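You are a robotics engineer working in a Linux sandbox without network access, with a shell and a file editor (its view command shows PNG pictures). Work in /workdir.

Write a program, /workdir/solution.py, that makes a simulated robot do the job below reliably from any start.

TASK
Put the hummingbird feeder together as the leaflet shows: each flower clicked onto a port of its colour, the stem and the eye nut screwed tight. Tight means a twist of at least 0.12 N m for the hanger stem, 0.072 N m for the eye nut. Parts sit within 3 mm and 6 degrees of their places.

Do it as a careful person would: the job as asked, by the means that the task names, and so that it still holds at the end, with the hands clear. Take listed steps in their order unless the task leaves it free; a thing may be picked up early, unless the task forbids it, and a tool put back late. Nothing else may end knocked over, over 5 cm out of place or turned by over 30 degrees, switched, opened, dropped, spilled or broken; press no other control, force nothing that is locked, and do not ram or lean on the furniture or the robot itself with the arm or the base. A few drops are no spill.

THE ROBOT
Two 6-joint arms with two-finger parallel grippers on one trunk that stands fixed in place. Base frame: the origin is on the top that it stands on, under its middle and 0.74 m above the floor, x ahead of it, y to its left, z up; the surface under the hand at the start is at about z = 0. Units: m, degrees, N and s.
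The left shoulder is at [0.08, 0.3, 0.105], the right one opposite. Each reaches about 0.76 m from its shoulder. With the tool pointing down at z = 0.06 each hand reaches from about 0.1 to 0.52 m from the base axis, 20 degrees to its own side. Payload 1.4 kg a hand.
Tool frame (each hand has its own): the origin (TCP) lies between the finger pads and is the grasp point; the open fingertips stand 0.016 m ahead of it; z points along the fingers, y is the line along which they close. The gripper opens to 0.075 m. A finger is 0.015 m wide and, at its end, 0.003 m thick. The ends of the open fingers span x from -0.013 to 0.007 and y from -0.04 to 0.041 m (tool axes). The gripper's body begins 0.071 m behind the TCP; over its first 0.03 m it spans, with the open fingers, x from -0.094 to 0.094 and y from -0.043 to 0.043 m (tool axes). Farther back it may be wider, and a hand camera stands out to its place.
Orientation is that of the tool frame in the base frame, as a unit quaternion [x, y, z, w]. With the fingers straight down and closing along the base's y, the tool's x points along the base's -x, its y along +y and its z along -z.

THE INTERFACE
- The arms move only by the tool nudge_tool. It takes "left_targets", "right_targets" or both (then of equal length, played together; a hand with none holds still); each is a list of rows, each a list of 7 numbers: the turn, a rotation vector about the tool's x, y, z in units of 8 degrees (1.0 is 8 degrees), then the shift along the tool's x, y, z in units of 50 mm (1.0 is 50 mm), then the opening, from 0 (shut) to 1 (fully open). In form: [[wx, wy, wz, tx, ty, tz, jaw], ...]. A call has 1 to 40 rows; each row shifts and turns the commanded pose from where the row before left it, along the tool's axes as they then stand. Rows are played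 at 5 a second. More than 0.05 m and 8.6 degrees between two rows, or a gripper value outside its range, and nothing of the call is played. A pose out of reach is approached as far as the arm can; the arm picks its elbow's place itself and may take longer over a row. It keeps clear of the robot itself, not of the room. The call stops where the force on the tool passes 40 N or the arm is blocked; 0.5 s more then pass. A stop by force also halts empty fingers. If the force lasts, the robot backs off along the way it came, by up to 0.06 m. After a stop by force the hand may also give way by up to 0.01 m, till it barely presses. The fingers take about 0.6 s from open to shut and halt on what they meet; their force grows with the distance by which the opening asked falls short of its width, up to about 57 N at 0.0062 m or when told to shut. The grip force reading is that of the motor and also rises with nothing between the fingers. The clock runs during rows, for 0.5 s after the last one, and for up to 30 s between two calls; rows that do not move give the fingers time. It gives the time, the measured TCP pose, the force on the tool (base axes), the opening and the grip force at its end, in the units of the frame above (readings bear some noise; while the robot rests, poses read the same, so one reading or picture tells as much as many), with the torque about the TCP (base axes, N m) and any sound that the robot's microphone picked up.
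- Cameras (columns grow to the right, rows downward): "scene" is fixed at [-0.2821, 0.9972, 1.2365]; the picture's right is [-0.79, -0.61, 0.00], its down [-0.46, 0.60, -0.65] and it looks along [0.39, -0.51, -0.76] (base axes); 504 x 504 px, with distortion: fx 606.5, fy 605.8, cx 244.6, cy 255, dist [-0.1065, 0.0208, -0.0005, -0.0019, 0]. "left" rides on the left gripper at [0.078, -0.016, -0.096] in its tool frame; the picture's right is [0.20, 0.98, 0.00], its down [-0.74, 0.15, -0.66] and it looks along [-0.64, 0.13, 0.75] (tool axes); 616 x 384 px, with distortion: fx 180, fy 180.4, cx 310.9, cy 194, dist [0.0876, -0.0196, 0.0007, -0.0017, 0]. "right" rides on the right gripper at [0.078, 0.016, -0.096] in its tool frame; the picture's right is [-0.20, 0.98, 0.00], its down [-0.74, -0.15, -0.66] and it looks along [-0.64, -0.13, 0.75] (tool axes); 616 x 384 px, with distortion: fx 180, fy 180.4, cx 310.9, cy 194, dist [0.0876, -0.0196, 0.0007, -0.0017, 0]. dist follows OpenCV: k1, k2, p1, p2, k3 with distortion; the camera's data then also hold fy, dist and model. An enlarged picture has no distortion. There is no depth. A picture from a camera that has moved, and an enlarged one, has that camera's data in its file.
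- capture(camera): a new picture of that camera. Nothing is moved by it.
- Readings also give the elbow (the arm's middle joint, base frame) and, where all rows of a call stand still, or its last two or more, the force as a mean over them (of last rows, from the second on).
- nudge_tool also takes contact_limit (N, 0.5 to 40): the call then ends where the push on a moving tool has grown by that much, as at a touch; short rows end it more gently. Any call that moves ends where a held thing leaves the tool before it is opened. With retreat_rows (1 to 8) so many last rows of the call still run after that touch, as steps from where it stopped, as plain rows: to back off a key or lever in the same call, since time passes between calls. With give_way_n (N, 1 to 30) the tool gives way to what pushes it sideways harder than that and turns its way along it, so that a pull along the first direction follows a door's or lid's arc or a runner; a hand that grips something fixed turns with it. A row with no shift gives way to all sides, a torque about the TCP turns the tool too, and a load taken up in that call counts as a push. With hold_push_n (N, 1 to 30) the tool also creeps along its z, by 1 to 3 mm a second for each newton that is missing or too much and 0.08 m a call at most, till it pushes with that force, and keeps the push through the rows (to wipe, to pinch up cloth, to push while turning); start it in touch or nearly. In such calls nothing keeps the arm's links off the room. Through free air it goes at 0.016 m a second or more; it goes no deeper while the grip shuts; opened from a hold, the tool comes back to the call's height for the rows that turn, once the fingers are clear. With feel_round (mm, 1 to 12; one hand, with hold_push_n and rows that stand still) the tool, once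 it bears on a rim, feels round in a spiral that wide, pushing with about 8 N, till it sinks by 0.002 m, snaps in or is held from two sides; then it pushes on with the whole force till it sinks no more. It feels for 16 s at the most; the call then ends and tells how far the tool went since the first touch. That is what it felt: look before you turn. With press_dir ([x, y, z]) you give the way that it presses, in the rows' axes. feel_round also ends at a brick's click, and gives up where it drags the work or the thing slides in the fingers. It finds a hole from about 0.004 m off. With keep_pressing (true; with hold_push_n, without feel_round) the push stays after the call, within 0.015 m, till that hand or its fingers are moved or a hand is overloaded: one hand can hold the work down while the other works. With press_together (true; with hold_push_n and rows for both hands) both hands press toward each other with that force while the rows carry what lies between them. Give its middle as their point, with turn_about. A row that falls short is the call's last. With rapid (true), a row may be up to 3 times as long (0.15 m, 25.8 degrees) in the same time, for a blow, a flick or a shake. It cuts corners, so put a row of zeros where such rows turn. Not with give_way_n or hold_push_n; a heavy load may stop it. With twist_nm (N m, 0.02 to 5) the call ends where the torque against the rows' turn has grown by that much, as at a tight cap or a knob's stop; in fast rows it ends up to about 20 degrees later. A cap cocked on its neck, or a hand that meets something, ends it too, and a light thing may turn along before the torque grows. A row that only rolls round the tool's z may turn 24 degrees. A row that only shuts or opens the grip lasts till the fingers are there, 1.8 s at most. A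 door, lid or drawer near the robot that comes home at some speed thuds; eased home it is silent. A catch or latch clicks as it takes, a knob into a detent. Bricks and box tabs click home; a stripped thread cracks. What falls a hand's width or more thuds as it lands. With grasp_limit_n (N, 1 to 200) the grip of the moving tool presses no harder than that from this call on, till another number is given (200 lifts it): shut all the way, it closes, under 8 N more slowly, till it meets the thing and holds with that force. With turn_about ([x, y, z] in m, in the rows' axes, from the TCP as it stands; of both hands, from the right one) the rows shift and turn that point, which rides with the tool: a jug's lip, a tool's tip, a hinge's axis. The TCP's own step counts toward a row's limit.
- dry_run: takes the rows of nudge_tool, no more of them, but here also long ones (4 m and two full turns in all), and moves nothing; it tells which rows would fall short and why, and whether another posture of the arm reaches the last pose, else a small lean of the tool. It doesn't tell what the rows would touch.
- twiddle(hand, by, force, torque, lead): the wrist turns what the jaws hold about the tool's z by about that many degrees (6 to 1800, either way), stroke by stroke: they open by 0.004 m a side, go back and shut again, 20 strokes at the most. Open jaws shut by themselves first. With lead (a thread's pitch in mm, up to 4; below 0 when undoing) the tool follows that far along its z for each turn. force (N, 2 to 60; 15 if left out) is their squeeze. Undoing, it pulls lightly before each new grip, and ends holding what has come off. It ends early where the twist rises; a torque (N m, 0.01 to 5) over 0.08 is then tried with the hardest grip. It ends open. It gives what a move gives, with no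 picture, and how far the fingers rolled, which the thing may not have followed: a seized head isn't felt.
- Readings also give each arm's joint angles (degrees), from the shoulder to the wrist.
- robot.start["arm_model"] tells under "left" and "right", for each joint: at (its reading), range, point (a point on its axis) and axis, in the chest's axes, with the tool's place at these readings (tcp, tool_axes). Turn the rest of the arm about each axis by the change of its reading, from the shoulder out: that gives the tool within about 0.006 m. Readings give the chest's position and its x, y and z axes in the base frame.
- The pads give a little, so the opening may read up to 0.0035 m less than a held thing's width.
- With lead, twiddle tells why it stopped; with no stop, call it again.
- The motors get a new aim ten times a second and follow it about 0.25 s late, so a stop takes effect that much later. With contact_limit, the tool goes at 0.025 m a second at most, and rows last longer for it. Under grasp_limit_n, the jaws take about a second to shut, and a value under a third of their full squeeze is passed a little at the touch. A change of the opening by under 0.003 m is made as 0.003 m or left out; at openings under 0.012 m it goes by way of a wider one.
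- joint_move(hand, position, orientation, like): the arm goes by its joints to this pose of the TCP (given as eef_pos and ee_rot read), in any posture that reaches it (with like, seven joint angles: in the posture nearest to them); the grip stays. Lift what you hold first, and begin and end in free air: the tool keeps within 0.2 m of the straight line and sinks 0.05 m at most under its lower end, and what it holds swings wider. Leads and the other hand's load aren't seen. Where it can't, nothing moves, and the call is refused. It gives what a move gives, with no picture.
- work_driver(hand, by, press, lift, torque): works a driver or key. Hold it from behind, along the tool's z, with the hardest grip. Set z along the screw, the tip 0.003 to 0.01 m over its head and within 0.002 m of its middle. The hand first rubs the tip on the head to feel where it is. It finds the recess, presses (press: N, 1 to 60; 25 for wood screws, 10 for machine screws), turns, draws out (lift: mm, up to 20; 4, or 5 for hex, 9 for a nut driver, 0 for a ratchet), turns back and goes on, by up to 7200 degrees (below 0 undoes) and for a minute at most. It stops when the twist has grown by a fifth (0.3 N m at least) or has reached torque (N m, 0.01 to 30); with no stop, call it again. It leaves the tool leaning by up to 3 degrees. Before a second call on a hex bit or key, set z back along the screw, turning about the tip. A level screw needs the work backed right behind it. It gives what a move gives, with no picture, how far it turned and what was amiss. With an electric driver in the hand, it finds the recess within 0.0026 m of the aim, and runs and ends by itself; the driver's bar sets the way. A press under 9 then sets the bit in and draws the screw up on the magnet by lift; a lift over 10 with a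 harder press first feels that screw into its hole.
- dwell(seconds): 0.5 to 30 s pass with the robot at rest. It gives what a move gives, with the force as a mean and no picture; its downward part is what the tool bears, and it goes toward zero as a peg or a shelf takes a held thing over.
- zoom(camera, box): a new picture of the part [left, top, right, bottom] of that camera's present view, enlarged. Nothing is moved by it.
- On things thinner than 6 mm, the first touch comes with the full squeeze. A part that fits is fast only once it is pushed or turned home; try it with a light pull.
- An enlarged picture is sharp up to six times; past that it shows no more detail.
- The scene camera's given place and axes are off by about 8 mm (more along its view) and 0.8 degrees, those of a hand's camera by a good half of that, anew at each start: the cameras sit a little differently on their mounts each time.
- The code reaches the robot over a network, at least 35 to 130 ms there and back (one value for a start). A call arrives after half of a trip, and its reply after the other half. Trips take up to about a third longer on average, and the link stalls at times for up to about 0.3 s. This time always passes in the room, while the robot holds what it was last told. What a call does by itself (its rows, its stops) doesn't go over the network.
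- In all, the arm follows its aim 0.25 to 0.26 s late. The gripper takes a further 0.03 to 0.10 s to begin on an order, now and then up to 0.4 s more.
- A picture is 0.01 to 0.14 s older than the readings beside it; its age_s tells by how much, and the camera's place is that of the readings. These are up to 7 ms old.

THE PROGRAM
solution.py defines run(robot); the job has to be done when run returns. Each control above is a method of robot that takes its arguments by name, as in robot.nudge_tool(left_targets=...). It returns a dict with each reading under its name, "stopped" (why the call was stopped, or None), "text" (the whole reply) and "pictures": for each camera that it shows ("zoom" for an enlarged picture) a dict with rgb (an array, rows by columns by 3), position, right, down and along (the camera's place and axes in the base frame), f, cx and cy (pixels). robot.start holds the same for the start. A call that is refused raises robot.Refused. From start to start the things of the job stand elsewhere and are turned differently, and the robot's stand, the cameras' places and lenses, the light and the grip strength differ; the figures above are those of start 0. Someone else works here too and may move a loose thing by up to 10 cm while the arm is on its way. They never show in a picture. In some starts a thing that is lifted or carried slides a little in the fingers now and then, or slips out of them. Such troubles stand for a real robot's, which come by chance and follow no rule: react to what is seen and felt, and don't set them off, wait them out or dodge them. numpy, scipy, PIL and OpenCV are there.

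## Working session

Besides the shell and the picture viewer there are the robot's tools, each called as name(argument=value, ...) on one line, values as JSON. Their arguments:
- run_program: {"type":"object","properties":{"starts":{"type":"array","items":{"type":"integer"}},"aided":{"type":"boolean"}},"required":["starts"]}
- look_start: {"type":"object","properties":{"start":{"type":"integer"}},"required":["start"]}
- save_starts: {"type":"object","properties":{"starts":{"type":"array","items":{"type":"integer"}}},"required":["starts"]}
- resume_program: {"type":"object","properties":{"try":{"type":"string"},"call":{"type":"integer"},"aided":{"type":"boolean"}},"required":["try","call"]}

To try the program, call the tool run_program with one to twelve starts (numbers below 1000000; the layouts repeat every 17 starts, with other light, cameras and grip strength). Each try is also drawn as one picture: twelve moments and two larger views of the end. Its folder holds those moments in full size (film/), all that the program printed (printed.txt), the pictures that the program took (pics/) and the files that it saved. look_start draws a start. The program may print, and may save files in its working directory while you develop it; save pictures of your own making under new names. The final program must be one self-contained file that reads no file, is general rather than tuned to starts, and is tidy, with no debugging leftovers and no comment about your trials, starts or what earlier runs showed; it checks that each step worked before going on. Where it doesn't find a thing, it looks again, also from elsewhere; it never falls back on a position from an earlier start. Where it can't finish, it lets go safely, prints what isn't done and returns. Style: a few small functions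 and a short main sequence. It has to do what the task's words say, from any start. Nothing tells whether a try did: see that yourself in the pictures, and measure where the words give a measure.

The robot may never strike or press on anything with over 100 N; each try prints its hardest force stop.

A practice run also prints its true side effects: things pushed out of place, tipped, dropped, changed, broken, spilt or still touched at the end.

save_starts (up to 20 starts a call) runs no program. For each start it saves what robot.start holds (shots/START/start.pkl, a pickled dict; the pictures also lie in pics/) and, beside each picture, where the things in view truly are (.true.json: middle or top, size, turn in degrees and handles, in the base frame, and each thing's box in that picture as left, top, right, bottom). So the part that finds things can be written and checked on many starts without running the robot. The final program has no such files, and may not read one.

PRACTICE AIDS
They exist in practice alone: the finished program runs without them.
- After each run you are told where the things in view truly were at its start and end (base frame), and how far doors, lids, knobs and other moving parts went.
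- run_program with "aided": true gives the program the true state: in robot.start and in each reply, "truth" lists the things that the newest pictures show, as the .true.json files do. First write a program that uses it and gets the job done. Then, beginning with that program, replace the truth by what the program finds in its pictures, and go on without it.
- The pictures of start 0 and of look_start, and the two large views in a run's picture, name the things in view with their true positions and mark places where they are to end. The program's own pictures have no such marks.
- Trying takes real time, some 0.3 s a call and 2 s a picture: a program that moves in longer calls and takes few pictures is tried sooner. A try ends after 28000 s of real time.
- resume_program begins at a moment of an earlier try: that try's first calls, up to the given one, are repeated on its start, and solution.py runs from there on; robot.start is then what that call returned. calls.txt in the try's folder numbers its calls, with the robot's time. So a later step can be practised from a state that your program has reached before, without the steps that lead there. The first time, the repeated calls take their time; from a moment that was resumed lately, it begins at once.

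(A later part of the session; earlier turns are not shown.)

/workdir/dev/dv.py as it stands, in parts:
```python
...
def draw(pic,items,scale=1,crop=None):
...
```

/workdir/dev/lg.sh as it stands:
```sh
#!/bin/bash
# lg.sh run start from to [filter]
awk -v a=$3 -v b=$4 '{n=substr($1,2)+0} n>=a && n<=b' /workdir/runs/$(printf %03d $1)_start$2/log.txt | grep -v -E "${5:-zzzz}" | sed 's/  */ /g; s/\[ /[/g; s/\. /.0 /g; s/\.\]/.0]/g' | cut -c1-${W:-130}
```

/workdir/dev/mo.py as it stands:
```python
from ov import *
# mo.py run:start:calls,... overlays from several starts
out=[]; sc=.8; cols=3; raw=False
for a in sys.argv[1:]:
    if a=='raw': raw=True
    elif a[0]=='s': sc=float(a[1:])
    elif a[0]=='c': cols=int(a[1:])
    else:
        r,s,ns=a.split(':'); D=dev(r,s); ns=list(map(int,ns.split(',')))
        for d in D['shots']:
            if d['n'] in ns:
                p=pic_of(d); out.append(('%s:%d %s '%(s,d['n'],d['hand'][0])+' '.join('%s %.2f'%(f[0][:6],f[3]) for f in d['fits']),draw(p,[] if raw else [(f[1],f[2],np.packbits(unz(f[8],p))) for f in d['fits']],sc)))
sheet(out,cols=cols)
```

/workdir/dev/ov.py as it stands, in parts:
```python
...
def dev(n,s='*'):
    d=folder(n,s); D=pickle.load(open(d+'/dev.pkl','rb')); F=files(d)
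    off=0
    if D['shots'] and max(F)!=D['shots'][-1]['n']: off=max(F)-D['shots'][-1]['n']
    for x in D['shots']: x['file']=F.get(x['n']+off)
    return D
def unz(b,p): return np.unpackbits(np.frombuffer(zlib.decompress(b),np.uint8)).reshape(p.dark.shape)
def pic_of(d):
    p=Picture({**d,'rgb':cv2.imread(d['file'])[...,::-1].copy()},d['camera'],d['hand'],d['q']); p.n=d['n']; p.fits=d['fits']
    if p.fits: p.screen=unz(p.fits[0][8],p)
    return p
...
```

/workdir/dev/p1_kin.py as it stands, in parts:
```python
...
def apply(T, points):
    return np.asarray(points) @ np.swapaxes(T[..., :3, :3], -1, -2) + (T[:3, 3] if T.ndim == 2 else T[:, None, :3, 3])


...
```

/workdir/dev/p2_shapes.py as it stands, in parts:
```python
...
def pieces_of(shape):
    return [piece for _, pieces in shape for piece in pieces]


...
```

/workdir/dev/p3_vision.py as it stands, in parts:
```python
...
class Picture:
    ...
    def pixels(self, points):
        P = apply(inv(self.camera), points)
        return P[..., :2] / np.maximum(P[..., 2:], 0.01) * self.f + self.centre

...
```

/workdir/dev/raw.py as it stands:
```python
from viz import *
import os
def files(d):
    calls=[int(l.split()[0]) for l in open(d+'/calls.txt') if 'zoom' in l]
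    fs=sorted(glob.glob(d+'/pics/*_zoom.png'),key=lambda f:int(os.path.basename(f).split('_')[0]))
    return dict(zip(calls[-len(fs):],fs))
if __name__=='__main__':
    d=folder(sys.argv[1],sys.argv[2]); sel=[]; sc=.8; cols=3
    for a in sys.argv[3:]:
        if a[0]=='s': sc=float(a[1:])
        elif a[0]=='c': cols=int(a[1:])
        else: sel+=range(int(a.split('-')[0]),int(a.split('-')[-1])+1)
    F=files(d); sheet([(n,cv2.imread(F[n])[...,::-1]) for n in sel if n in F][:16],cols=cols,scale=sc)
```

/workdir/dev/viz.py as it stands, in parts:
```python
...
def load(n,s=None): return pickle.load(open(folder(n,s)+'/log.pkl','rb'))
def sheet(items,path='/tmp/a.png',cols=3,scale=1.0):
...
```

View /tmp/a.png

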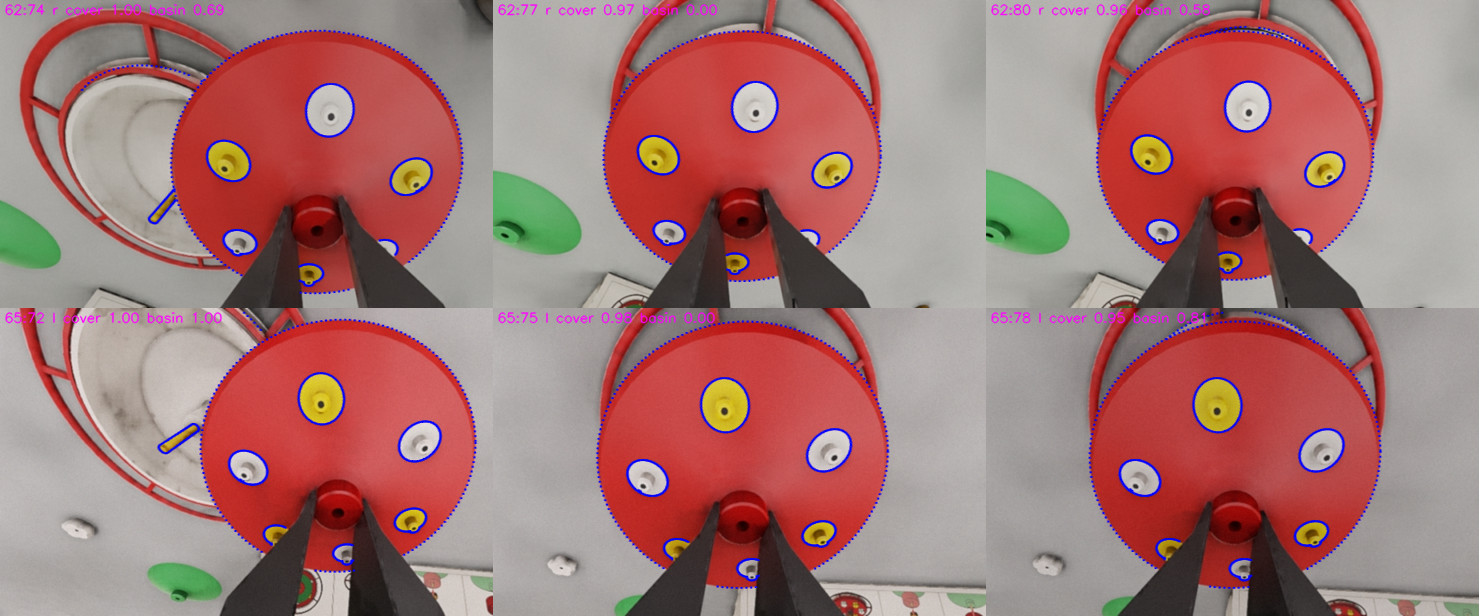

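```bash
cd /workdir/dev; ./lg.sh 26 55 345 420 "creep"; echo; ./lg.sh 26 56 640 690 "creep"; echo; ./lg.sh 26 57 105 122 "creep"; echo; ./lg.sh 26 65 335 480 "creep|held|look basin"
```

```text
[345 441s] slid [0.5 -0.0 -0.7] tilt [-0.2 -0.2] F [0.7, -0.7, 5.7]
[348 444s] look basin True [248.5 33.1 0.5] tilt [0.3 0.2]
[348 444s] CK 10 mount sealing ring real 1046 cpu 32
[350 446s] travel left [-32.0 -20.0 31.0 -23.0 1.0 10.0] lean 8
[351 446s] look hanger stem True [211.1 206.1 -1.8] tilt [0.2 0.0 ]
[353 448s] look hanger stem True [210.6 205.6 -1.1] tilt [0.0 0.1]
[357 452s] held 0.98 width 20.7 [11.7 0.2 77.3] tilt [0.0 -0.7]
[357 452s] picked hanger stem left [210.6 205.6] lean 8
[358 455s] travel left [-56.0 14.0 -16.0 -11.0 -1.0 -5.0] lean 8
[359 455s] held 0.81 width 20.7 [7.5 0.9 77.2] tilt [-2.4 3.0 ]
[359 455s] look basin True [251.3 33.1 -0.9] tilt [0.3 0.1]
[359 455s] bring left [-55.0 15.0 -16.0 -11.0 -1.0 -5.0] lean 8 w 20.7
[361 457s] held 0.73 width 20.7 [7.1 1.3 76.9] tilt [-2.2 0.2]
[361 457s] look basin True [249.7 32.0 -0.5] tilt [0.2 0.1]
[364 460s] held 0.71 width 20.7 [5.7 1.8 79.7] tilt [0.0 -0.3]
[364 460s] look basin True [250.5 32.3 -0.7] tilt [0.3 0.3]
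[368 464s] held 0.66 width 20.7 [6.9 1.6 78.1] tilt [-0.6 -0.6]
[368 464s] look basin True [250.0 32.1 0.3] tilt [0.0 0.1]
[371 467s] held 0.75 width 20.7 [7.1 1.7 77.3] tilt [-1.6 -0.3]
[371 467s] look basin True [249.7 32.0 -0.3] tilt [0.2 0.1]
[373 470s] aligned [0.6 0.2 14.0 ] tilt [0.0 -1.6] F [1.1, -0.2, 0.6]
[374 471s] tap [0.6 0.2 13.1] tilt [-0.2 -1.6] F [2.6, -3.2, 9.9]
[377 474s] held 0.74 width 20.7 [5.8 2.0 80.0 ] tilt [-1.0 -0.4]
[377 474s] look basin True [249.3 30.8 0.8] tilt [0.2 0.3]
[380 476s] held 0.76 width 20.7 [7.5 1.2 77.0 ] tilt [-0.7 0.8]
[380 476s] look basin True [250.8 32.0 0.1] tilt [0.3 0.3]
[384 481s] held 0.78 width 20.7 [5.8 1.8 79.5] tilt [-1.6 0.3]
[384 481s] look basin True [250.0 31.6 -0.5] tilt [0.1 0.0 ]
[387 484s] held 0.67 width 20.7 [5.1 2.1 81.0 ] tilt [-0.2 -0.3]
[387 484s] look basin True [250.1 32.1 -0.6] tilt [0.2 0.3]
[389 486s] aligned [1.7 -0.1 15.8] tilt [0.2 0.0 ] F [0.1, -0.1, 1.8]
[390 488s] tap [1.3 -0.5 9.9] tilt [0.6 0.2] F [0.8, -2.4, 8.8]
[393 491s] held 0.68 width 20.7 [4.7 2.5 82.3] tilt [-0.9 -0.8]
[393 491s] look basin True [250.2 31.4 0.2] tilt [-0.0 0.2]
[396 494s] held 0.71 width 20.7 [4.7 2.1 81.5] tilt [-0.2 0.5]
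[396 494s] look basin True [250.6 32.0 -0.3] tilt [0.3 0.3]
[400 498s] held 0.72 width 20.7 [4.4 2.1 82.5] tilt [-1.2 -1.0 ]
[400 498s] look basin True [250.1 31.7 0.5] tilt [-0.1 0.1]
[403 501s] held 0.67 width 20.7 [4.4 2.3 83.2] tilt [-0.8 0.1]
[403 501s] look basin True [251.0 32.2 0.3] tilt [0.1 0.2]
[405 504s] aligned [-2.2 -0.1 15.3] tilt [-0.7 0.2] F [0.6, -3.9, 0.5]
[406 506s] tap [-2.5 0.3 7.6] tilt [-0.9 0.2] F [-0.3, -2.7, 1.4]
[407 507s] slid [-2.6 -0.6 6.7] tilt [-0.7 0.1] F [0.3, 0.4, 6.5]
[410 510s] look basin True [250.7 31.2 -0.8] tilt [0.2 0.4]
[410 510s] CK 11 mount hanger stem real 1182 cpu 34
[411 514s] travel left [-52.0 12.0 -6.0 -11.0 7.0 80.0] lean 8
[412 514s] look basin True [251.6 33.4 -1.5] tilt [0.3 0.1]
[415 518s] FAILED: the hanger stem does not come tight
[416 519s] travel left [-52.0 11.0 -6.0 -11.0 7.0 80.0] lean 8
[417 519s] look basin True [250.0 32.1 -0.1] tilt [0.2 0.1]
[420 523s] FAILED: the hanger stem does not come tight

[641 791s] aligned [-0.1 0.1 39.2] tilt [-0.0 -0.1] F [-0.2, 0.4, 1.7]
[642 792s] tap [-0.0 0.3 30.3] tilt [0.6 -0.1] F [-0.6, 0.2, 1.5]
[643 794s] slid [0.7 0.3 1.2] tilt [-1.1 0.1] F [1.0, -2.3, 5.5]
[646 798s] look basin True [253.4 81.5 0.5] tilt [0.3 0.1]
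[646 798s] CK 14 mount ant moat real 1930 cpu 40
[646 798s] no direct pick
[648 805s] travel left [45.0 43.0 -24.0 -45.0 31.0 48.0] lean 40
[649 805s] look lying nut True [383.2 729.9 2.2] tilt [0.3 -0.7]
[651 806s] look lying nut True [379.9 731.8 2.5] tilt [-0.0 -0.9]
[656 811s] held 0.76 width 25.0 [2.4 -0.2 23.9] tilt [-0.3 3.7]
[656 811s] picked lying nut left [379.9 731.8] lean 39
[657 816s] travel left [-4.0 -27.0 60.0 -76.0 7.0 9.0] lean 43
[661 821s] look lying nut True [352.5 303.5 -0.6] tilt [-0.7 0.1]
[661 821s] put down
[663 824s] travel left [3.0 29.0 -3.0 -12.0 -3.0 12.0] lean 15
[664 824s] look lying nut False [352.5 303.5 -0.6] tilt [-0.7 0.1]
[664 824s] FAILED: the lying nut is not where it was
[665 826s] travel left [0.0 0.0 0.0 -6.0 0.0 0.0] lean 5
[667 829s] travel left [0.0 0.0 0.0 -6.0 0.0 90.0] lean 7
[668 829s] FOUND eye nut [343.8 299.9 -0.0 ]
[670 833s] travel left [2.0 -6.0 36.0 -52.0 -12.0 -25.0] lean 24
[671 833s] look eye nut False [343.8 299.9 -0.0 ] tilt [0.0 0.0]
[671 833s] FAILED: the eye nut is not where it was
[672 835s] travel left [0.0 0.0 0.0 -6.0 0.0 0.0] lean 6
[674 839s] travel left [0.0 0.0 0.0 -6.0 0.0 90.0] lean 6
[676 845s] travel left [-25.0 0.0 0.0 -6.0 0.0 -90.0] lean 6
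[677 845s] FOUND eye nut [339.1 299.0 0.0 ]
[679 849s] travel left [-3.0 -8.0 38.0 -53.0 7.0 19.0] lean 24
[680 849s] look eye nut False [339.1 299.0 0.0 ] tilt [0.0 0.0]
[680 849s] FAILED: the eye nut is not where it was
[681 851s] travel left [0.0 0.0 0.0 -6.0 0.0 0.0] lean 6
[683 854s] travel left [0.0 0.0 0.0 -6.0 0.0 90.0] lean 6
[685 860s] travel left [-25.0 0.0 0.0 -6.0 0.0 -90.0] lean 6
[686 860s] FOUND lying nut [342.3 300.5 -0.0 ]
[688 865s] travel left [-1.0 28.0 -1.0 -12.0 0.0 0.0] lean 16
[689 865s] look lying nut True [342.5 302.3 -14.6] tilt [0.8 0.1]

[107 141s] look basin True [242.6 20.7 0.7] tilt [0.0 -0.2]
[107 141s] put down
[107 141s] CK 3 centre_feeder real 317 cpu 23
[107 141s] no direct pick
[109 145s] travel right [4.0 51.0 -41.0 -34.0 18.0 28.0] lean 32
[110 145s] look yellow flower True [598.3 -220.8 1.5] tilt [-0.0 -0.0]
[112 147s] look yellow flower True [598.8 -220.1 1.7] tilt [-0.0 -0.0]
[113 149s] felt [597.8 -220.7 2.4]
[117 154s] FAILED: the yellow flower was not caught
[117 154s] no direct pick
[119 157s] travel right [9.0 38.0 -15.0 -59.0 -4.0 -7.0] lean 39
[120 157s] look yellow flower False [597.8 -220.7 2.4] tilt [0.0 0.0]
[120 157s] FAILED: the yellow flower is not where it was
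[121 161s] travel right [25.0 0.0 0.0 -6.0 0.0 90.0] lean 10

[339 418s] aligned [0.7 -0.2 44.1] tilt [0.1 -0.1] F [0.5, -1.0, 1.3]
[340 420s] tap [0.4 -0.3 35.2] tilt [0.2 -0.1] F [0.3, 0.3, 0.7]
[341 422s] slid [-0.9 0.6 2.5] tilt [0.3 0.1] F [0.9, -1.2, 9.2]
[344 426s] CK 2 mount cover real 877 cpu 30
[346 428s] travel left [-7.0 -9.0 23.0 -13.0 0.0 -1.0] lean 0
[352 434s] picked basin left [242.4 281.3] lean 0
[353 436s] FAILED: the basin slipped out of the fingers
[354 438s] travel left [-25.0 0.0 0.0 -6.0 0.0 0.0] lean 8
[355 438s] FOUND basin [257.1 242.2 0.0 ]
[357 440s] travel left [-20.0 -5.0 20.0 -13.0 0.0 -15.0] lean 0
[365 449s] picked basin left [255.1 240.8] lean 0
[366 451s] travel left [-58.0 21.0 -3.0 -17.0 -0.0 -1.0] lean 1
[370 457s] put down
[370 457s] CK 3 centre_feeder real 947 cpu 31
[371 461s] travel left [45.0 -10.0 8.0 -10.0 0.0 0.0] lean 13
[373 464s] travel right [32.0 13.0 16.0 -27.0 1.0 -41.0] lean 1
[374 464s] look yellow flower True [282.3 -121.9 1.8] tilt [-0.0 0.0]
[376 466s] look yellow flower True [283.1 -122.5 1.4] tilt [-0.0 0.0]
[377 468s] felt [283.0 -122.5 1.7]
[384 474s] picked yellow flower right [283.0 -122.5] lean 1
[385 478s] travel right [57.0 24.0 -7.0 -16.0 1.0 -0.0] lean 1
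[386 478s] bring right [56.0 25.0 -7.0 -16.0 1.0 -1.0] lean 1 w 26.0
[393 486s] aligned [0.4 0.3 9.4] tilt [0.1 -0.1] F [-0.1, -0.6, 1.8]
[394 487s] tap [-0.3 -0.2 5.3] tilt [0.1 -0.1] F [1.5, 2.0, 6.6]
[395 489s] press 9 [0.1 0.0 2.1] tilt [-0.0 -0.0] F [0.6, 1.1, 12.7]
[396 490s] ~ nudge_tool None heard: snap
[396 490s] press 16 [0.1 -0.1 -2.2] tilt [0.1 0.0 ] F [1.1, 1.4, 18.5]
[397 492s] click True [-0.6 -0.0 -1.0 ] tilt [0.1 0.0 ] F [1.0, 1.0, 4.7]
[400 495s] CK 4 mount yellow flower real 1033 cpu 31
[402 498s] travel right [22.0 -22.0 48.0 -24.0 1.0 -28.0] lean 0
[403 498s] look yellow flower True [165.2 -235.7 2.5] tilt [-0.0 0.0]
[405 500s] look yellow flower True [165.2 -235.5 2.2] tilt [-0.0 0.0]
[406 502s] felt [165.4 -235.5 1.9]
[411 506s] picked yellow flower right [165.4 -235.5] lean 1
[412 510s] travel right [69.0 30.0 -16.0 -12.0 2.0 -12.0] lean 1
[413 510s] bring right [68.0 31.0 -16.0 -12.0 2.0 -12.0] lean 1 w 26.2
[420 517s] aligned [0.3 -0.1 10.4] tilt [0.2 -1.2] F [1.4, -0.4, 1.8]
[421 519s] tap [0.5 0.0 4.5] tilt [0.1 -1.0 ] F [1.5, 2.1, 6.6]
[422 521s] press 9 [1.1 -0.3 1.0 ] tilt [0.1 -0.9] F [1.1, 1.4, 13.9]
[423 522s] ~ nudge_tool None heard: snap
[423 522s] press 16 [0.9 -0.6 -3.6] tilt [0.4 -0.8] F [0.6, 1.8, 18.6]
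[424 524s] click True [0.2 -0.4 -1.8] tilt [0.3 -1.0 ] F [1.1, -0.4, 3.9]
[427 527s] CK 5 mount yellow flower real 1120 cpu 32
[429 530s] ~ nudge_tool stopped in row 9 (right hand): the arm was blocked (arm near the robot's body); the commanded pose is now 
[430 531s] ~ nudge_tool None right hand out of reach, approached as far as the arm can: row 2 (row 2: the arm would meet the robot
[431 532s] ~ nudge_tool None right hand out of reach, approached as far as the arm can: row 1 (row 1: the arm would meet the robot
[432 532s] GUARDED right [30.3 -159.9 18.0 ]
[433 532s] GUARDED right [29.0 -163.0 18.8]
[434 536s] travel right [-45.0 -10.0 8.0 -10.0 0.0 0.0] lean 14
[436 541s] travel left [-93.0 39.0 -24.0 -30.0 -6.0 -16.0] lean 16
[437 541s] look yellow flower True [33.1 -158.4 2.4] tilt [0.0 0.0]
[438 542s] ~ nudge_tool None left hand out of reach, approached as far as the arm can: row 1 (row 1: the arm would meet the robot'
[439 542s] look yellow flower True [33.5 -158.4 2.7] tilt [0.0 0.0]
[440 544s] ~ nudge_tool None left hand out of reach, approached as far as the arm can: row 4 (row 4: the arm would meet the robot'
[440 544s] felt [35.3 -134.5 32.8]
[445 551s] FAILED: the yellow flower was not caught
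[446 556s] travel left [45.0 -10.0 8.0 -10.0 0.0 0.0] lean 12
[448 561s] travel right [100.0 -22.0 39.0 -22.0 7.0 37.0] lean 8
[449 561s] look yellow flower False [35.3 -134.5 32.8] tilt [0.0 0.0]
[449 561s] FAILED: the yellow flower is not where it was
[450 566s] travel right [-45.0 -10.0 8.0 -10.0 0.0 0.0] lean 14
[451 570s] travel left [-75.0 0.0 0.0 -6.0 0.0 90.0] lean 6
[453 573s] travel left [45.0 -10.0 8.0 -10.0 0.0 0.0] lean 13
[454 577s] travel right [75.0 0.0 0.0 -6.0 0.0 0.0] lean 7
[456 580s] travel right [75.0 0.0 0.0 -6.0 0.0 -90.0] lean 7
[457 580s] FOUND yellow flower [29.5 -163.3 -0.0 ]
[458 585s] travel right [-45.0 -10.0 8.0 -10.0 0.0 0.0] lean 13
[460 592s] travel left [-94.0 39.0 -25.0 -29.0 4.0 19.0] lean 16
[461 592s] look yellow flower True [30.8 -158.0 3.9] tilt [-0.0 0.0]
[463 594s] look yellow flower True [30.9 -157.5 4.2] tilt [-0.0 0.0]
[464 596s] felt [31.3 -158.5 3.1]
[471 602s] picked yellow flower left [31.3 -158.5] lean 15
[472 604s] ~ nudge_tool None left hand out of reach, approached as far as the arm can: row 2 (row 2: the arm would meet the other 
[473 609s] travel left [-50.0 6.0 15.0 -35.0 -1.0 -2.0] lean 15
[474 609s] bring left [-50.0 6.0 17.0 -36.0 -2.0 -0.0] lean 15 w 26.2
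```

```bash
cd /workdir/dev; python3 mo.py 26:55:357,359,371,396,403,410 26:56:651,656,661,664,668,671 26:57:112,120,329
```

```text
(no output)
```

View /tmp/a.png

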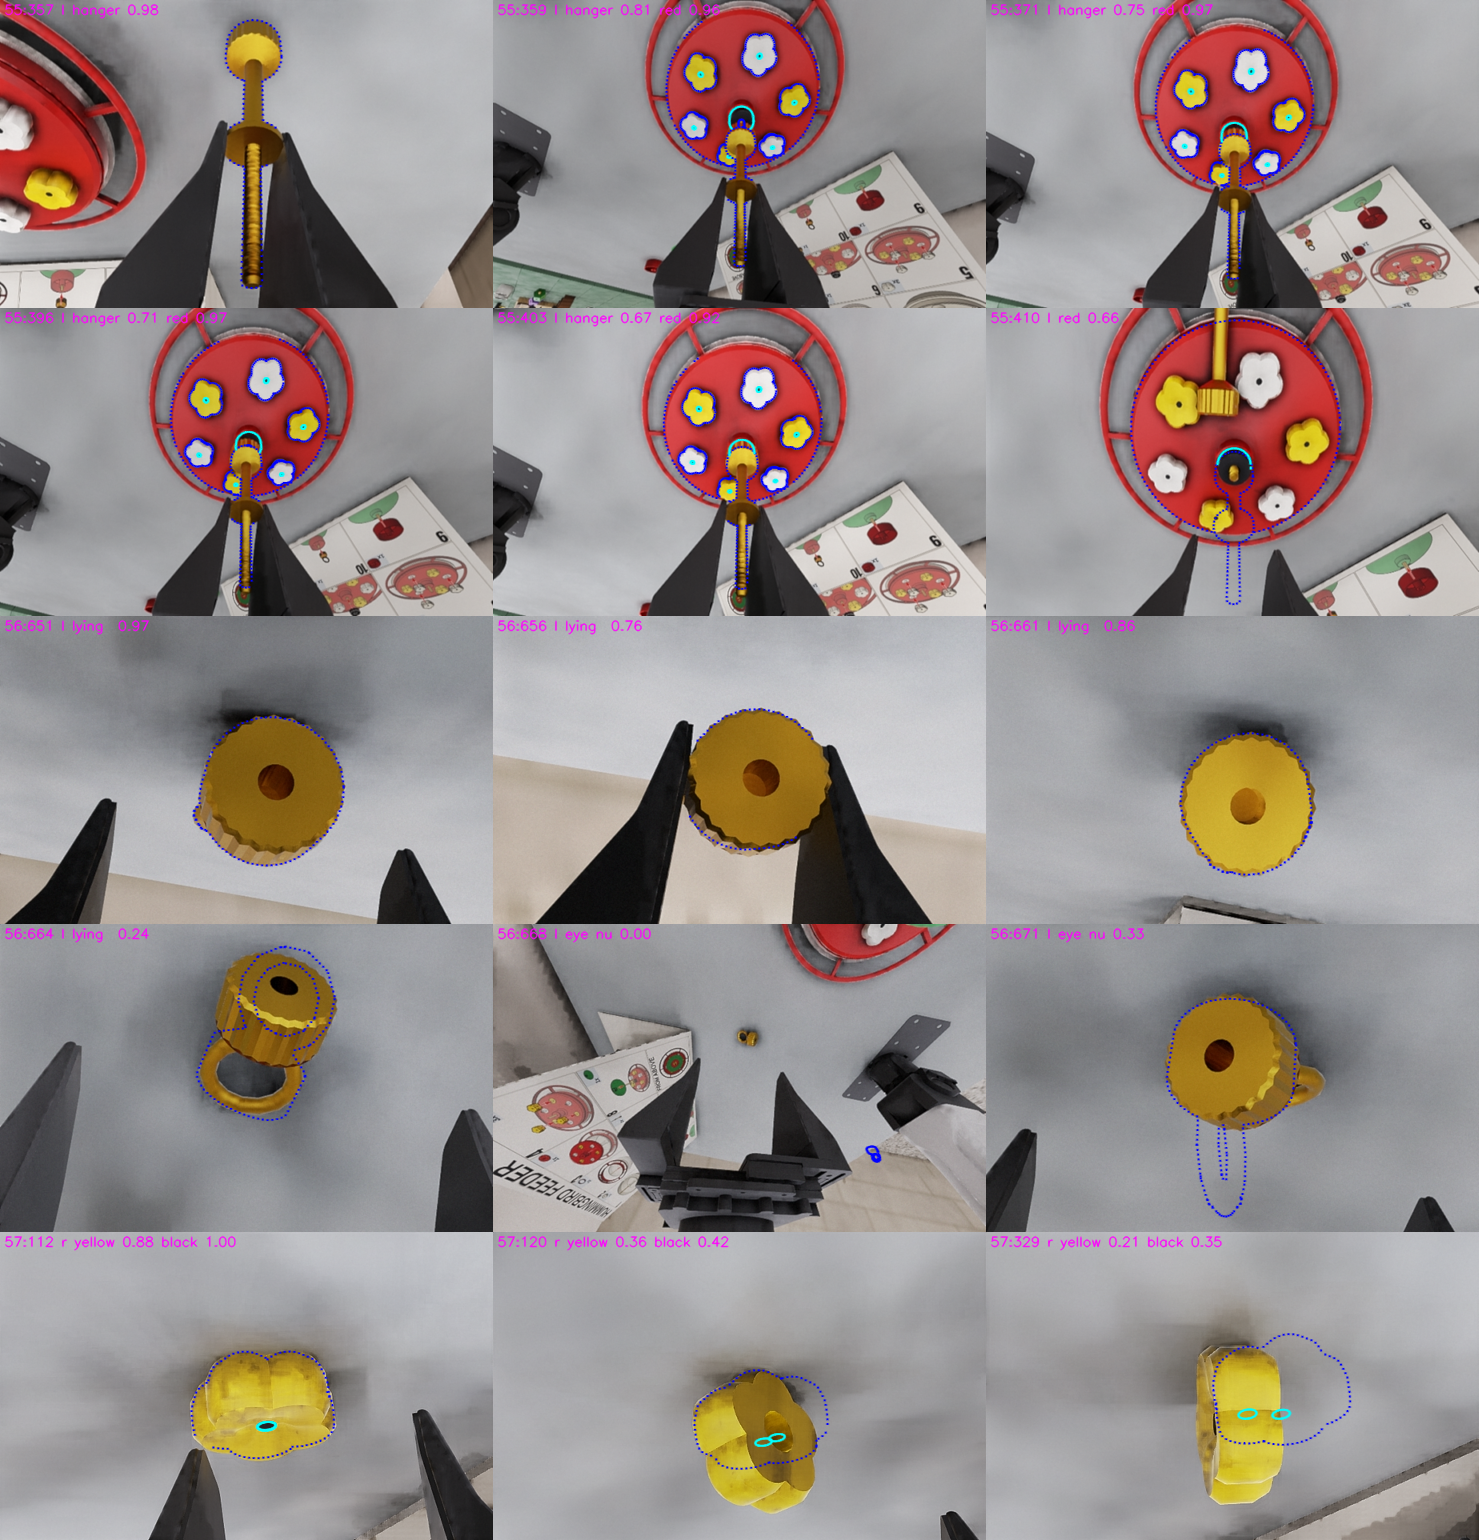

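```bash
cd /workdir/dev; grep -h "~" /workdir/runs/026_start{36,55,65,66}/log.txt | grep -v snap | cut -c1-420; echo; grep -H "picked.*flower" /workdir/runs/02[0-6]_start*/log.txt | awk '$NF>20' | cut -c15-; python3 - <<'E'
import pickle,numpy as np
np.set_printoptions(precision=4,suppress=True,linewidth=200)
D=pickle.load(open('/workdir/runs/026_start57/dev.pkl','rb'))
for l in D['log']:
    if 109<=l['n']<=118: r=l['r']; print(l['n'],r['time_s'],r['right_eef_pos'],r['right_width'],r['right_grasp_force'],r['right_contact_force'],len(l['args'].get('right_targets',[])))
E
```

```text
[260 340s]   ~ nudge_tool None right hand out of reach, approached as far as the arm can: row 2 (row 2: the arm would meet the robot's body; short by 0.008 m and 0.0 degrees)
[261 341s]   ~ nudge_tool None right hand out of reach, approached as far as the arm can: row 1 (row 1: the arm would meet the robot's body; short by 0.012 m and 0.0 degrees)
[262 342s]   ~ nudge_tool None right hand out of reach, approached as far as the arm can: row 1 (row 1: the arm would meet the robot's body; short by 0.008 m and 0.0 degrees)
[263 342s]   ~ nudge_tool None right hand out of reach, approached as far as the arm can: row 1 (row 1: the arm would meet the robot's body; short by 0.007 m and 0.0 degrees)
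[271 348s]   ~ nudge_tool stopped in row 4 (right hand): the arm was blocked (arm near the robot's body); the commanded pose is now the measured one stopped in row 4 (right hand): the arm was blocked (arm near the robot's body); the commanded pose is now the measured one
[272 350s]   ~ nudge_tool None right hand out of reach, approached as far as the arm can: row 2 (row 2: the arm would meet the robot's body; short by 0.004 m and 4.0 degrees)
[274 351s]   ~ nudge_tool None right hand out of reach, approached as far as the arm can: row 1 (row 1: the arm would meet the robot's body; short by 0.011 m and 1.0 degrees)
[194 254s]   ~ nudge_tool None right hand out of reach, approached as far as the arm can: row 5 (row 5: the arm would meet the robot's body; short by 0.004 m and 1.0 degrees)
    ~~~~^^^^^^^
    ~~~~~^^^^^^^
    ~~~~~~~^^^^^^^^^^^
          ~~~~~~^^^^^^^^^^^^^^^^^^^^^^^^^^^^^^^^^^^^^^^^^^
[353 436s]   ~ nudge_tool stopped in row 5 (left hand): the held thing left the tool; the commanded pose is now the measured one stopped in row 5 (left hand): the held thing left the tool; the commanded pose is now the measured one
[429 530s]   ~ nudge_tool stopped in row 9 (right hand): the arm was blocked (arm near the robot's body); the commanded pose is now the measured one stopped in row 9 (right hand): the arm was blocked (arm near the robot's body); the commanded pose is now the measured one
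[430 531s]   ~ nudge_tool None right hand out of reach, approached as far as the arm can: row 2 (row 2: the arm would meet the robot's body; short by 0.008 m and 2.0 degrees)
[431 532s]   ~ nudge_tool None right hand out of reach, approached as far as the arm can: row 1 (row 1: the arm would meet the robot's body; short by 0.014 m and 3.0 degrees)
[438 542s]   ~ nudge_tool None left hand out of reach, approached as far as the arm can: row 1 (row 1: the arm would meet the robot's body; short by 0.017 m and 2.0 degrees)
[440 544s]   ~ nudge_tool None left hand out of reach, approached as far as the arm can: row 4 (row 4: the arm would meet the robot's body; short by 0.007 m and 0.0 degrees)
[472 604s]   ~ nudge_tool None left hand out of reach, approached as far as the arm can: row 2 (row 2: the arm would meet the other arm; short by 0.009 m and 1.0 degrees)
[553 708s]   ~ nudge_tool None left hand out of reach, approached as far as the arm can: row 26 (row 26: the arm would meet the robot's body; short by 0.003 m and 1.0 degrees)
[555 709s]   ~ nudge_tool None left hand out of reach, approached as far as the arm can: row 2 (row 2: the arm would meet the robot's body; short by 0.009 m and 1.0 degrees)
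[557 710s]   ~ nudge_tool None left hand out of reach, approached as far as the arm can: row 2 (row 2: the arm would meet the robot's body; short by 0.005 m and 0.0 degrees)
[558 711s]   ~ nudge_tool None left hand out of reach, approached as far as the arm can: row 1 (row 1: the arm would meet the robot's body; short by 0.004 m and 1.0 degrees)
[559 712s]   ~ nudge_tool None left hand out of reach, approached as far as the arm can: row 2 (row 2: the arm would meet the robot's body; short by 0.009 m and 1.0 degrees)
[560 713s]   ~ nudge_tool None left hand out of reach, approached as far as the arm can: row 2 (row 2: the arm would meet the robot's body; short by 0.009 m and 1.0 degrees)
    ~~~~^^^^^^^
    ~~~~~^^^^^^^
    ~~~~~~~^^^^^^^^^^^
          ~~~~~~^^^^^^^^^^^^^^^^^^^^^^^^^^^^^^^^^^^^^^^^^^
[273 364s]   ~ nudge_tool stopped in row 25 (right hand): the arm was blocked (arm near the robot's body); the commanded pose is now the measured one stopped in row 25 (right hand): the arm was blocked (arm near the robot's body); the commanded pose is now the measured one
[275 365s]   ~ nudge_tool None right hand out of reach, approached as far as the arm can: row 2 (row 2: the arm would meet the robot's body; short by 0.007 m and 2.0 degrees)
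[279 370s]   ~ nudge_tool None right hand out of reach, approached as far as the arm can: row 1 (row 1: the arm would meet the robot's body; short by 0.004 m and 2.0 degrees)

023_start18/log.txt:[345 437s] picked yellow flower right [ 492.1 -610.3] lean 31
023_start18/log.txt:[345 437s] picked yellow flower right [ 492.1 -610.3] lean 31
023_start18/log.txt:[345 437s] picked yellow flower right [ 492.1 -610.3] lean 31
023_start18/log.txt:[766 918s] picked white flower right [ 139.4 -337. ] lean 23
023_start18/log.txt:[964 1156s] picked white flower right [ 401.2 -654.2] lean 24
023_start19/log.txt:[384 480s] picked white flower right [ 545.4 -292.9] lean 24
023_start20/log.txt:[352 475s] picked yellow flower right [ 602. -492.] lean 33
023_start20/log.txt:[1077 1373s] picked white flower right [ 493.8 -602.9] lean 32
023_start20/log.txt:[1123 1440s] picked white flower right [ 499.7 -610.2] lean 32
023_start21/log.txt:[251 331s] picked white flower right [ 438.7 -670.3] lean 32
023_start23/log.txt:[113 153s] picked yellow flower right [ 596.2 -218.6] lean 40
023_start23/log.txt:[113 153s] picked yellow flower right [ 596.2 -218.6] lean 40
023_start23/log.txt:[113 153s] picked yellow flower right [ 596.2 -218.6] lean 40
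023_start25/log.txt:[257 355s] picked yellow flower right [537.6 -42.8] lean 40
026_start51/log.txt:[202 260s] picked yellow flower right [571.1 -72.4] lean 40
026_start52/log.txt:[216 267s] picked yellow flower right [ 496.5 -610.1] lean 32
026_start52/log.txt:[216 267s] picked yellow flower right [ 496.5 -610.1] lean 32
026_start52/log.txt:[276 336s] picked white flower right [ 135.6 -337.5] lean 23
026_start54/log.txt:[211 275s] picked yellow flower right [ 605.9 -494.5] lean 40
026_start55/log.txt:[270 349s] picked white flower right [ 435.9 -671. ] lean 33
026_start59/log.txt:[149 193s] picked yellow flower right [546.1 -43.5] lean 32
109 145.4 [0.5932, -0.2351, 0.0441] 0.075 0.1 [0.7, -1.1, 1.5] 13
111 147.2 [0.5874, -0.2194, 0.025] 0.041 0.1 [8.3, 1.0, 1.7] 5
113 149.2 [0.5908, -0.228, 0.0108] 0.041 0.9 [1.7, -1.3, 9.0] 6
114 150.4 [0.5912, -0.2251, 0.012] 0.041 0.1 [7.7, -0.2, 0.1] 3
115 151.7 [0.591, -0.2252, 0.0132] 0.0104 57.9 [8.2, -0.5, 0.5] 1
116 152.7 [0.591, -0.2251, 0.0132] 0.0404 0.1 [6.1, -0.3, 0.2] 1
117 154.5 [0.5923, -0.2232, 0.0524] 0.0404 0.1 [-7.9, -1.1, -1.6] 6
```

```bash
cd /workdir/dev; cat ov.py; cat > cr.py <<'E'
from ov import *
# cr.py run:start:calls [raw] : crops round the first fit
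out=[]; raw='raw' in sys.argv; sc=3; size=(360,480)
for a in sys.argv[1:]:
    if a[0]=='s': sc=float(a[1:])
    elif ':' in a:
        r,s,ns=a.split(':'); D=dev(r,s); ns=list(map(int,ns.split(',')))
        for d in D['shots']:
            if d['n'] in ns:
                p=pic_of(d); f=d['fits'][0]; c=p.pixels(apply(f[2],np.vstack(pieces_of(f[1]))).mean(0))*sc
                im=draw(p,[] if raw else [(f[1],f[2],np.packbits(unz(f[8],p))) for f in d['fits']],sc)
                out.append(('%s:%d'%(s,d['n']),cv2.getRectSubPix(im,size,(float(c[0]),float(c[1])))))
sheet(out,cols=4)
E
python3 cr.py s2.2 26:55:359,361,364,371,377,387,396,403
```

```text
from dv import *
from raw import files
import zlib
# usage: ov.py run start [call numbers | a-b] : overlays of fits
def dev(n,s='*'):
    d=folder(n,s); D=pickle.load(open(d+'/dev.pkl','rb')); F=files(d)
    off=0
    if D['shots'] and max(F)!=D['shots'][-1]['n']: off=max(F)-D['shots'][-1]['n']
    for x in D['shots']: x['file']=F.get(x['n']+off)
    return D
def unz(b,p): return np.unpackbits(np.frombuffer(zlib.decompress(b),np.uint8)).reshape(p.dark.shape)
def pic_of(d):
    p=Picture({**d,'rgb':cv2.imread(d['file'])[...,::-1].copy()},d['camera'],d['hand'],d['q']); p.n=d['n']; p.fits=d['fits']
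    if p.fits: p.screen=unz(p.fits[0][8],p)
    return p
if __name__=='__main__':
    D=dev(sys.argv[1],sys.argv[2]); sel=set(); sc=.8; cols=3
    for a in sys.argv[3:]:
        if a[0]=='s': sc=float(a[1:])
        elif a[0]=='c': cols=int(a[1:])
        else: sel|=set(range(int(a.split('-')[0]),int(a.split('-')[-1])+1))
    out=[]
    for d in D['shots']:
        if (d['n'] in sel or (not sel and d['fits'])) and len(out)<18:
            p=pic_of(d); out.append(('%d %s '%(d['n'],d['hand'][0])+' '.join('%s %.2f'%(f[0][:6],f[3]) for f in d['fits']),draw(p,[(f[1],f[2],np.packbits(unz(f[8],p))) for f in d['fits']],sc)))
    sheet(out,cols=cols)
```

View /tmp/a.png

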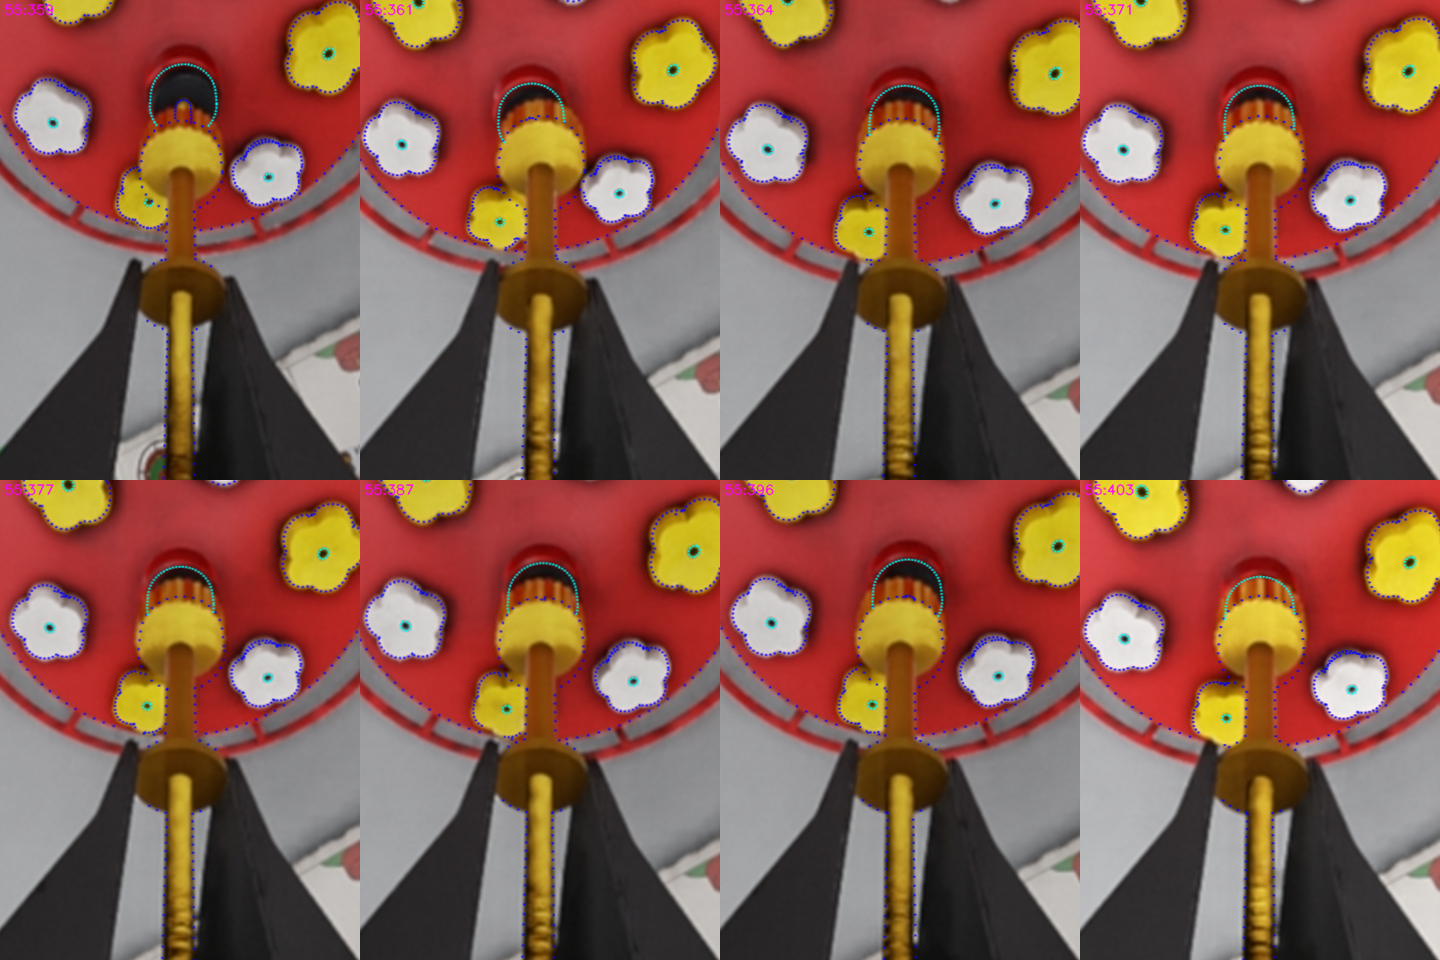

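```bash
cd /workdir/dev; cat taps.py; python3 taps.py 26 "seal|nut|moat|guard|stem" | cut -c1-420
```

```text
import sys,re,numpy as np,glob
num=lambda t:[float(v) for v in re.findall(r'-?\d+\.?\d*',t)]
n=int(sys.argv[1]); pat=sys.argv[2]
for d in sorted(glob.glob(f'/workdir/runs/{n:03d}_start*')):
    s=d.split('start')[1]
    if sys.argv[3:] and s not in sys.argv[3:]: continue
    cur=None
    for l in open(d+'/log.txt'):
        m=re.match(r'\[(\d+) (\d+)s\] (.*)',l)
        if not m: continue
        x=m[3]
        if x.startswith('held'): held=num(x.split('width')[1])[:4]
        if x.startswith('picked'): cur=[s,m[1],x.split()[1][0]+re.search(r' (l|r)\w+ \[',x)[1]+x.split()[-1],'g%s'%held[1:]] if re.search(pat,x) else None; k=0
        if cur is None: continue
        if x.startswith('tap'):
            v=num(x); k+=1
            if k<=7: cur.append('| %.1f,%.1f z%.1f'%tuple(v[:3]))
        if x.startswith('press') and k<=7: cur.append('%.1f'%num(x)[3])
        if x.startswith(('CK','FAILED')): print(*cur,'n=%d'%k,'OK' if x[0]=='C' else x[8:40]); cur=None
36 340 sl8 g[3.2, 0.4, 16.5] | -1.1,-0.0 z19.7 | 0.7,0.4 z13.4 n=2 OK
36 380 hl16 g[20.7, 0.8, 74.6] | 1.1,-0.7 z5.4 n=1 OK
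36 503 rr32 g[15.7, -0.3, 32.6] | 0.3,0.2 z42.4 n=1 OK
36 527 ar23 g[7.0, -0.3, 24.0] | 2.2,-0.1 z29.6 n=1 OK
36 579 el23 g[3.5, 0.2, 18.5] | -1.3,-0.5 z6.3 n=1 OK
51 371 sl0 g[0.0, 0.6, 16.7] | -1.0,-0.8 z18.9 | 1.7,0.8 z11.9 n=2 OK
51 412 hl15 g[22.8, 0.3, 75.4] | 1.1,-0.2 z5.5 n=1 OK
51 527 rl24 g[11.6, 0.4, 33.8] | 0.1,-0.2 z51.3 | 1.2,0.4 z43.4 n=2 OK
51 563 ar24 g[8.3, -0.4, 25.6] | 2.2,1.8 z36.8 | 1.2,-2.6 z37.1 | -1.5,0.3 z37.2 | 1.0,0.8 z30.3 n=4 OK
51 670 el23 g[1.3, 0.3, 17.9] | 0.2,0.7 z12.0 | 2.2,-0.2 z11.8 | -0.4,-0.9 z5.2 n=3 OK
52 395 sl1 g[2.1, 0.6, 16.7] | -0.2,-0.3 z18.0 | 1.8,0.1 z13.2 n=2 OK
52 435 hl15 g[20.0, 0.0, 74.1] | -0.2,0.7 z6.2 n=1 OK
52 541 rr24 g[9.5, -0.3, 34.6] | 0.6,-0.4 z49.0 | 2.3,0.2 z45.4 n=2 OK
52 581 ar24 g[7.9, -0.3, 23.7] | -0.0,0.0 z29.4 n=1 OK
52 633 er23 g[3.3, -0.3, 17.6] | 0.9,0.1 z11.8 | 1.8,-0.2 z11.8 | -1.1,-0.2 z5.0 n=3 OK
54 589 sl16 g[1.8, 0.2, 17.6] | -0.7,-0.4 z17.7 | 0.9,0.2 z18.4 | -1.5,0.4 z18.9 | -1.0,0.5 z18.3 | -0.2,-2.1 z18.7 | 2.8,0.3 z13.8 n=6 OK
54 678 hl15 g[19.7, -0.6, 74.4] | 0.0,0.1 z13.9 | 2.0,-0.1 z14.1 | -0.4,-0.4 z7.2 n=3 OK
54 812 rr31 g[14.1, -0.4, 33.7] | 0.1,-0.1 z43.6 n=1 OK
54 844 ar24 g[11.8, -0.4, 26.2] | 0.0,-0.6 z30.4 n=1 OK
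54 885 el23 g[4.5, 0.2, 17.3] | -1.5,-0.4 z5.7 n=1 OK
55 325 sl0 g[0.2, 0.5, 17.0] | 0.4,-0.5 z18.5 | 0.4,0.4 z11.9 n=2 OK
55 357 hl8 g[11.7, 0.2, 77.3] | 0.6,0.2 z13.1 | 1.3,-0.5 z9.9 | -2.5,0.3 z7.6 n=3 OK
56 315 sl15 g[-0.7, 0.7, 19.2] | -0.2,-0.2 z18.2 | 1.2,-0.0 z18.0 | -1.3,0.0 z18.1 | -0.9,1.2 z18.1 | -0.4,-1.0 z18.0 | 3.4,0.2 z12.9 n=6 OK
56 397 hl7 g[11.6, -0.1, 77.2] | 0.2,0.4 z14.7 | 0.7,-0.3 z14.8 | -2.1,0.3 z13.9 | -0.1,1.2 z13.7 | -0.2,-1.4 z13.8 | 3.2,0.1 z14.2 | -2.4,0.4 z11.2 n=7 the hanger stem does not go on
56 500 hl16 g[24.1, 1.1, 73.6] | -0.5,0.4 z5.8 n=1 OK
56 605 rl23 g[9.8, 0.4, 34.8] | 0.4,0.8 z45.1 n=1 OK
56 631 al24 g[9.5, 0.5, 27.5] | -0.0,0.3 z30.3 n=1 OK
56 656 ll39 g[2.4, -0.2, 23.9] n=0 the lying nut is not where it wa
59 329 sl16 g[3.7, 0.7, 18.2] | -0.6,0.1 z18.7 | 1.0,-0.3 z18.2 | -1.6,-0.1 z18.7 | -0.1,1.0 z18.3 | -0.7,-1.2 z18.5 | 2.5,-0.0 z12.7 n=6 OK
59 420 hl16 g[21.9, -0.1, 75.6] | -0.7,0.6 z5.7 n=1 OK
59 525 rl40 g[16.2, 0.4, 32.3] | -0.4,0.4 z44.4 n=1 OK
59 557 ar24 g[8.6, -0.5, 24.5] | -0.1,-0.1 z29.0 n=1 OK
59 628 el23 g[3.1, 0.4, 18.5] | -0.4,0.3 z5.2 n=1 OK
64 305 sr0 g[-1.8, -0.4, 18.6] | 0.6,0.1 z12.0 n=1 OK
64 337 hl15 g[19.6, -1.2, 74.3] | -0.3,-0.1 z6.4 n=1 OK
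64 441 rr32 g[15.3, -0.3, 33.8] | 0.2,0.0 z50.3 | 2.3,-0.1 z40.9 n=2 OK
64 475 ar24 g[9.5, -0.3, 24.3] | -0.9,-0.3 z28.4 n=1 OK
64 534 el23 g[3.6, 0.3, 19.6] | 0.5,0.1 z4.5 n=1 OK
66 315 sl0 g[1.5, 0.6, 17.9] | -0.4,-0.4 z19.0 | 1.4,0.0 z13.3 n=2 OK
66 363 hl16 g[21.3, -1.6, 74.3] | 0.8,0.2 z7.6 n=1 OK
66 467 rr24 g[11.1, -0.2, 34.3] | 2.4,-0.8 z45.7 n=1 OK
66 507 ar24 g[9.0, -0.3, 25.8] | 0.3,-0.1 z31.0 n=1 OK
66 576 el24 g[0.5, 0.4, 18.3] | -0.9,-0.3 z5.8 n=1 OK
```

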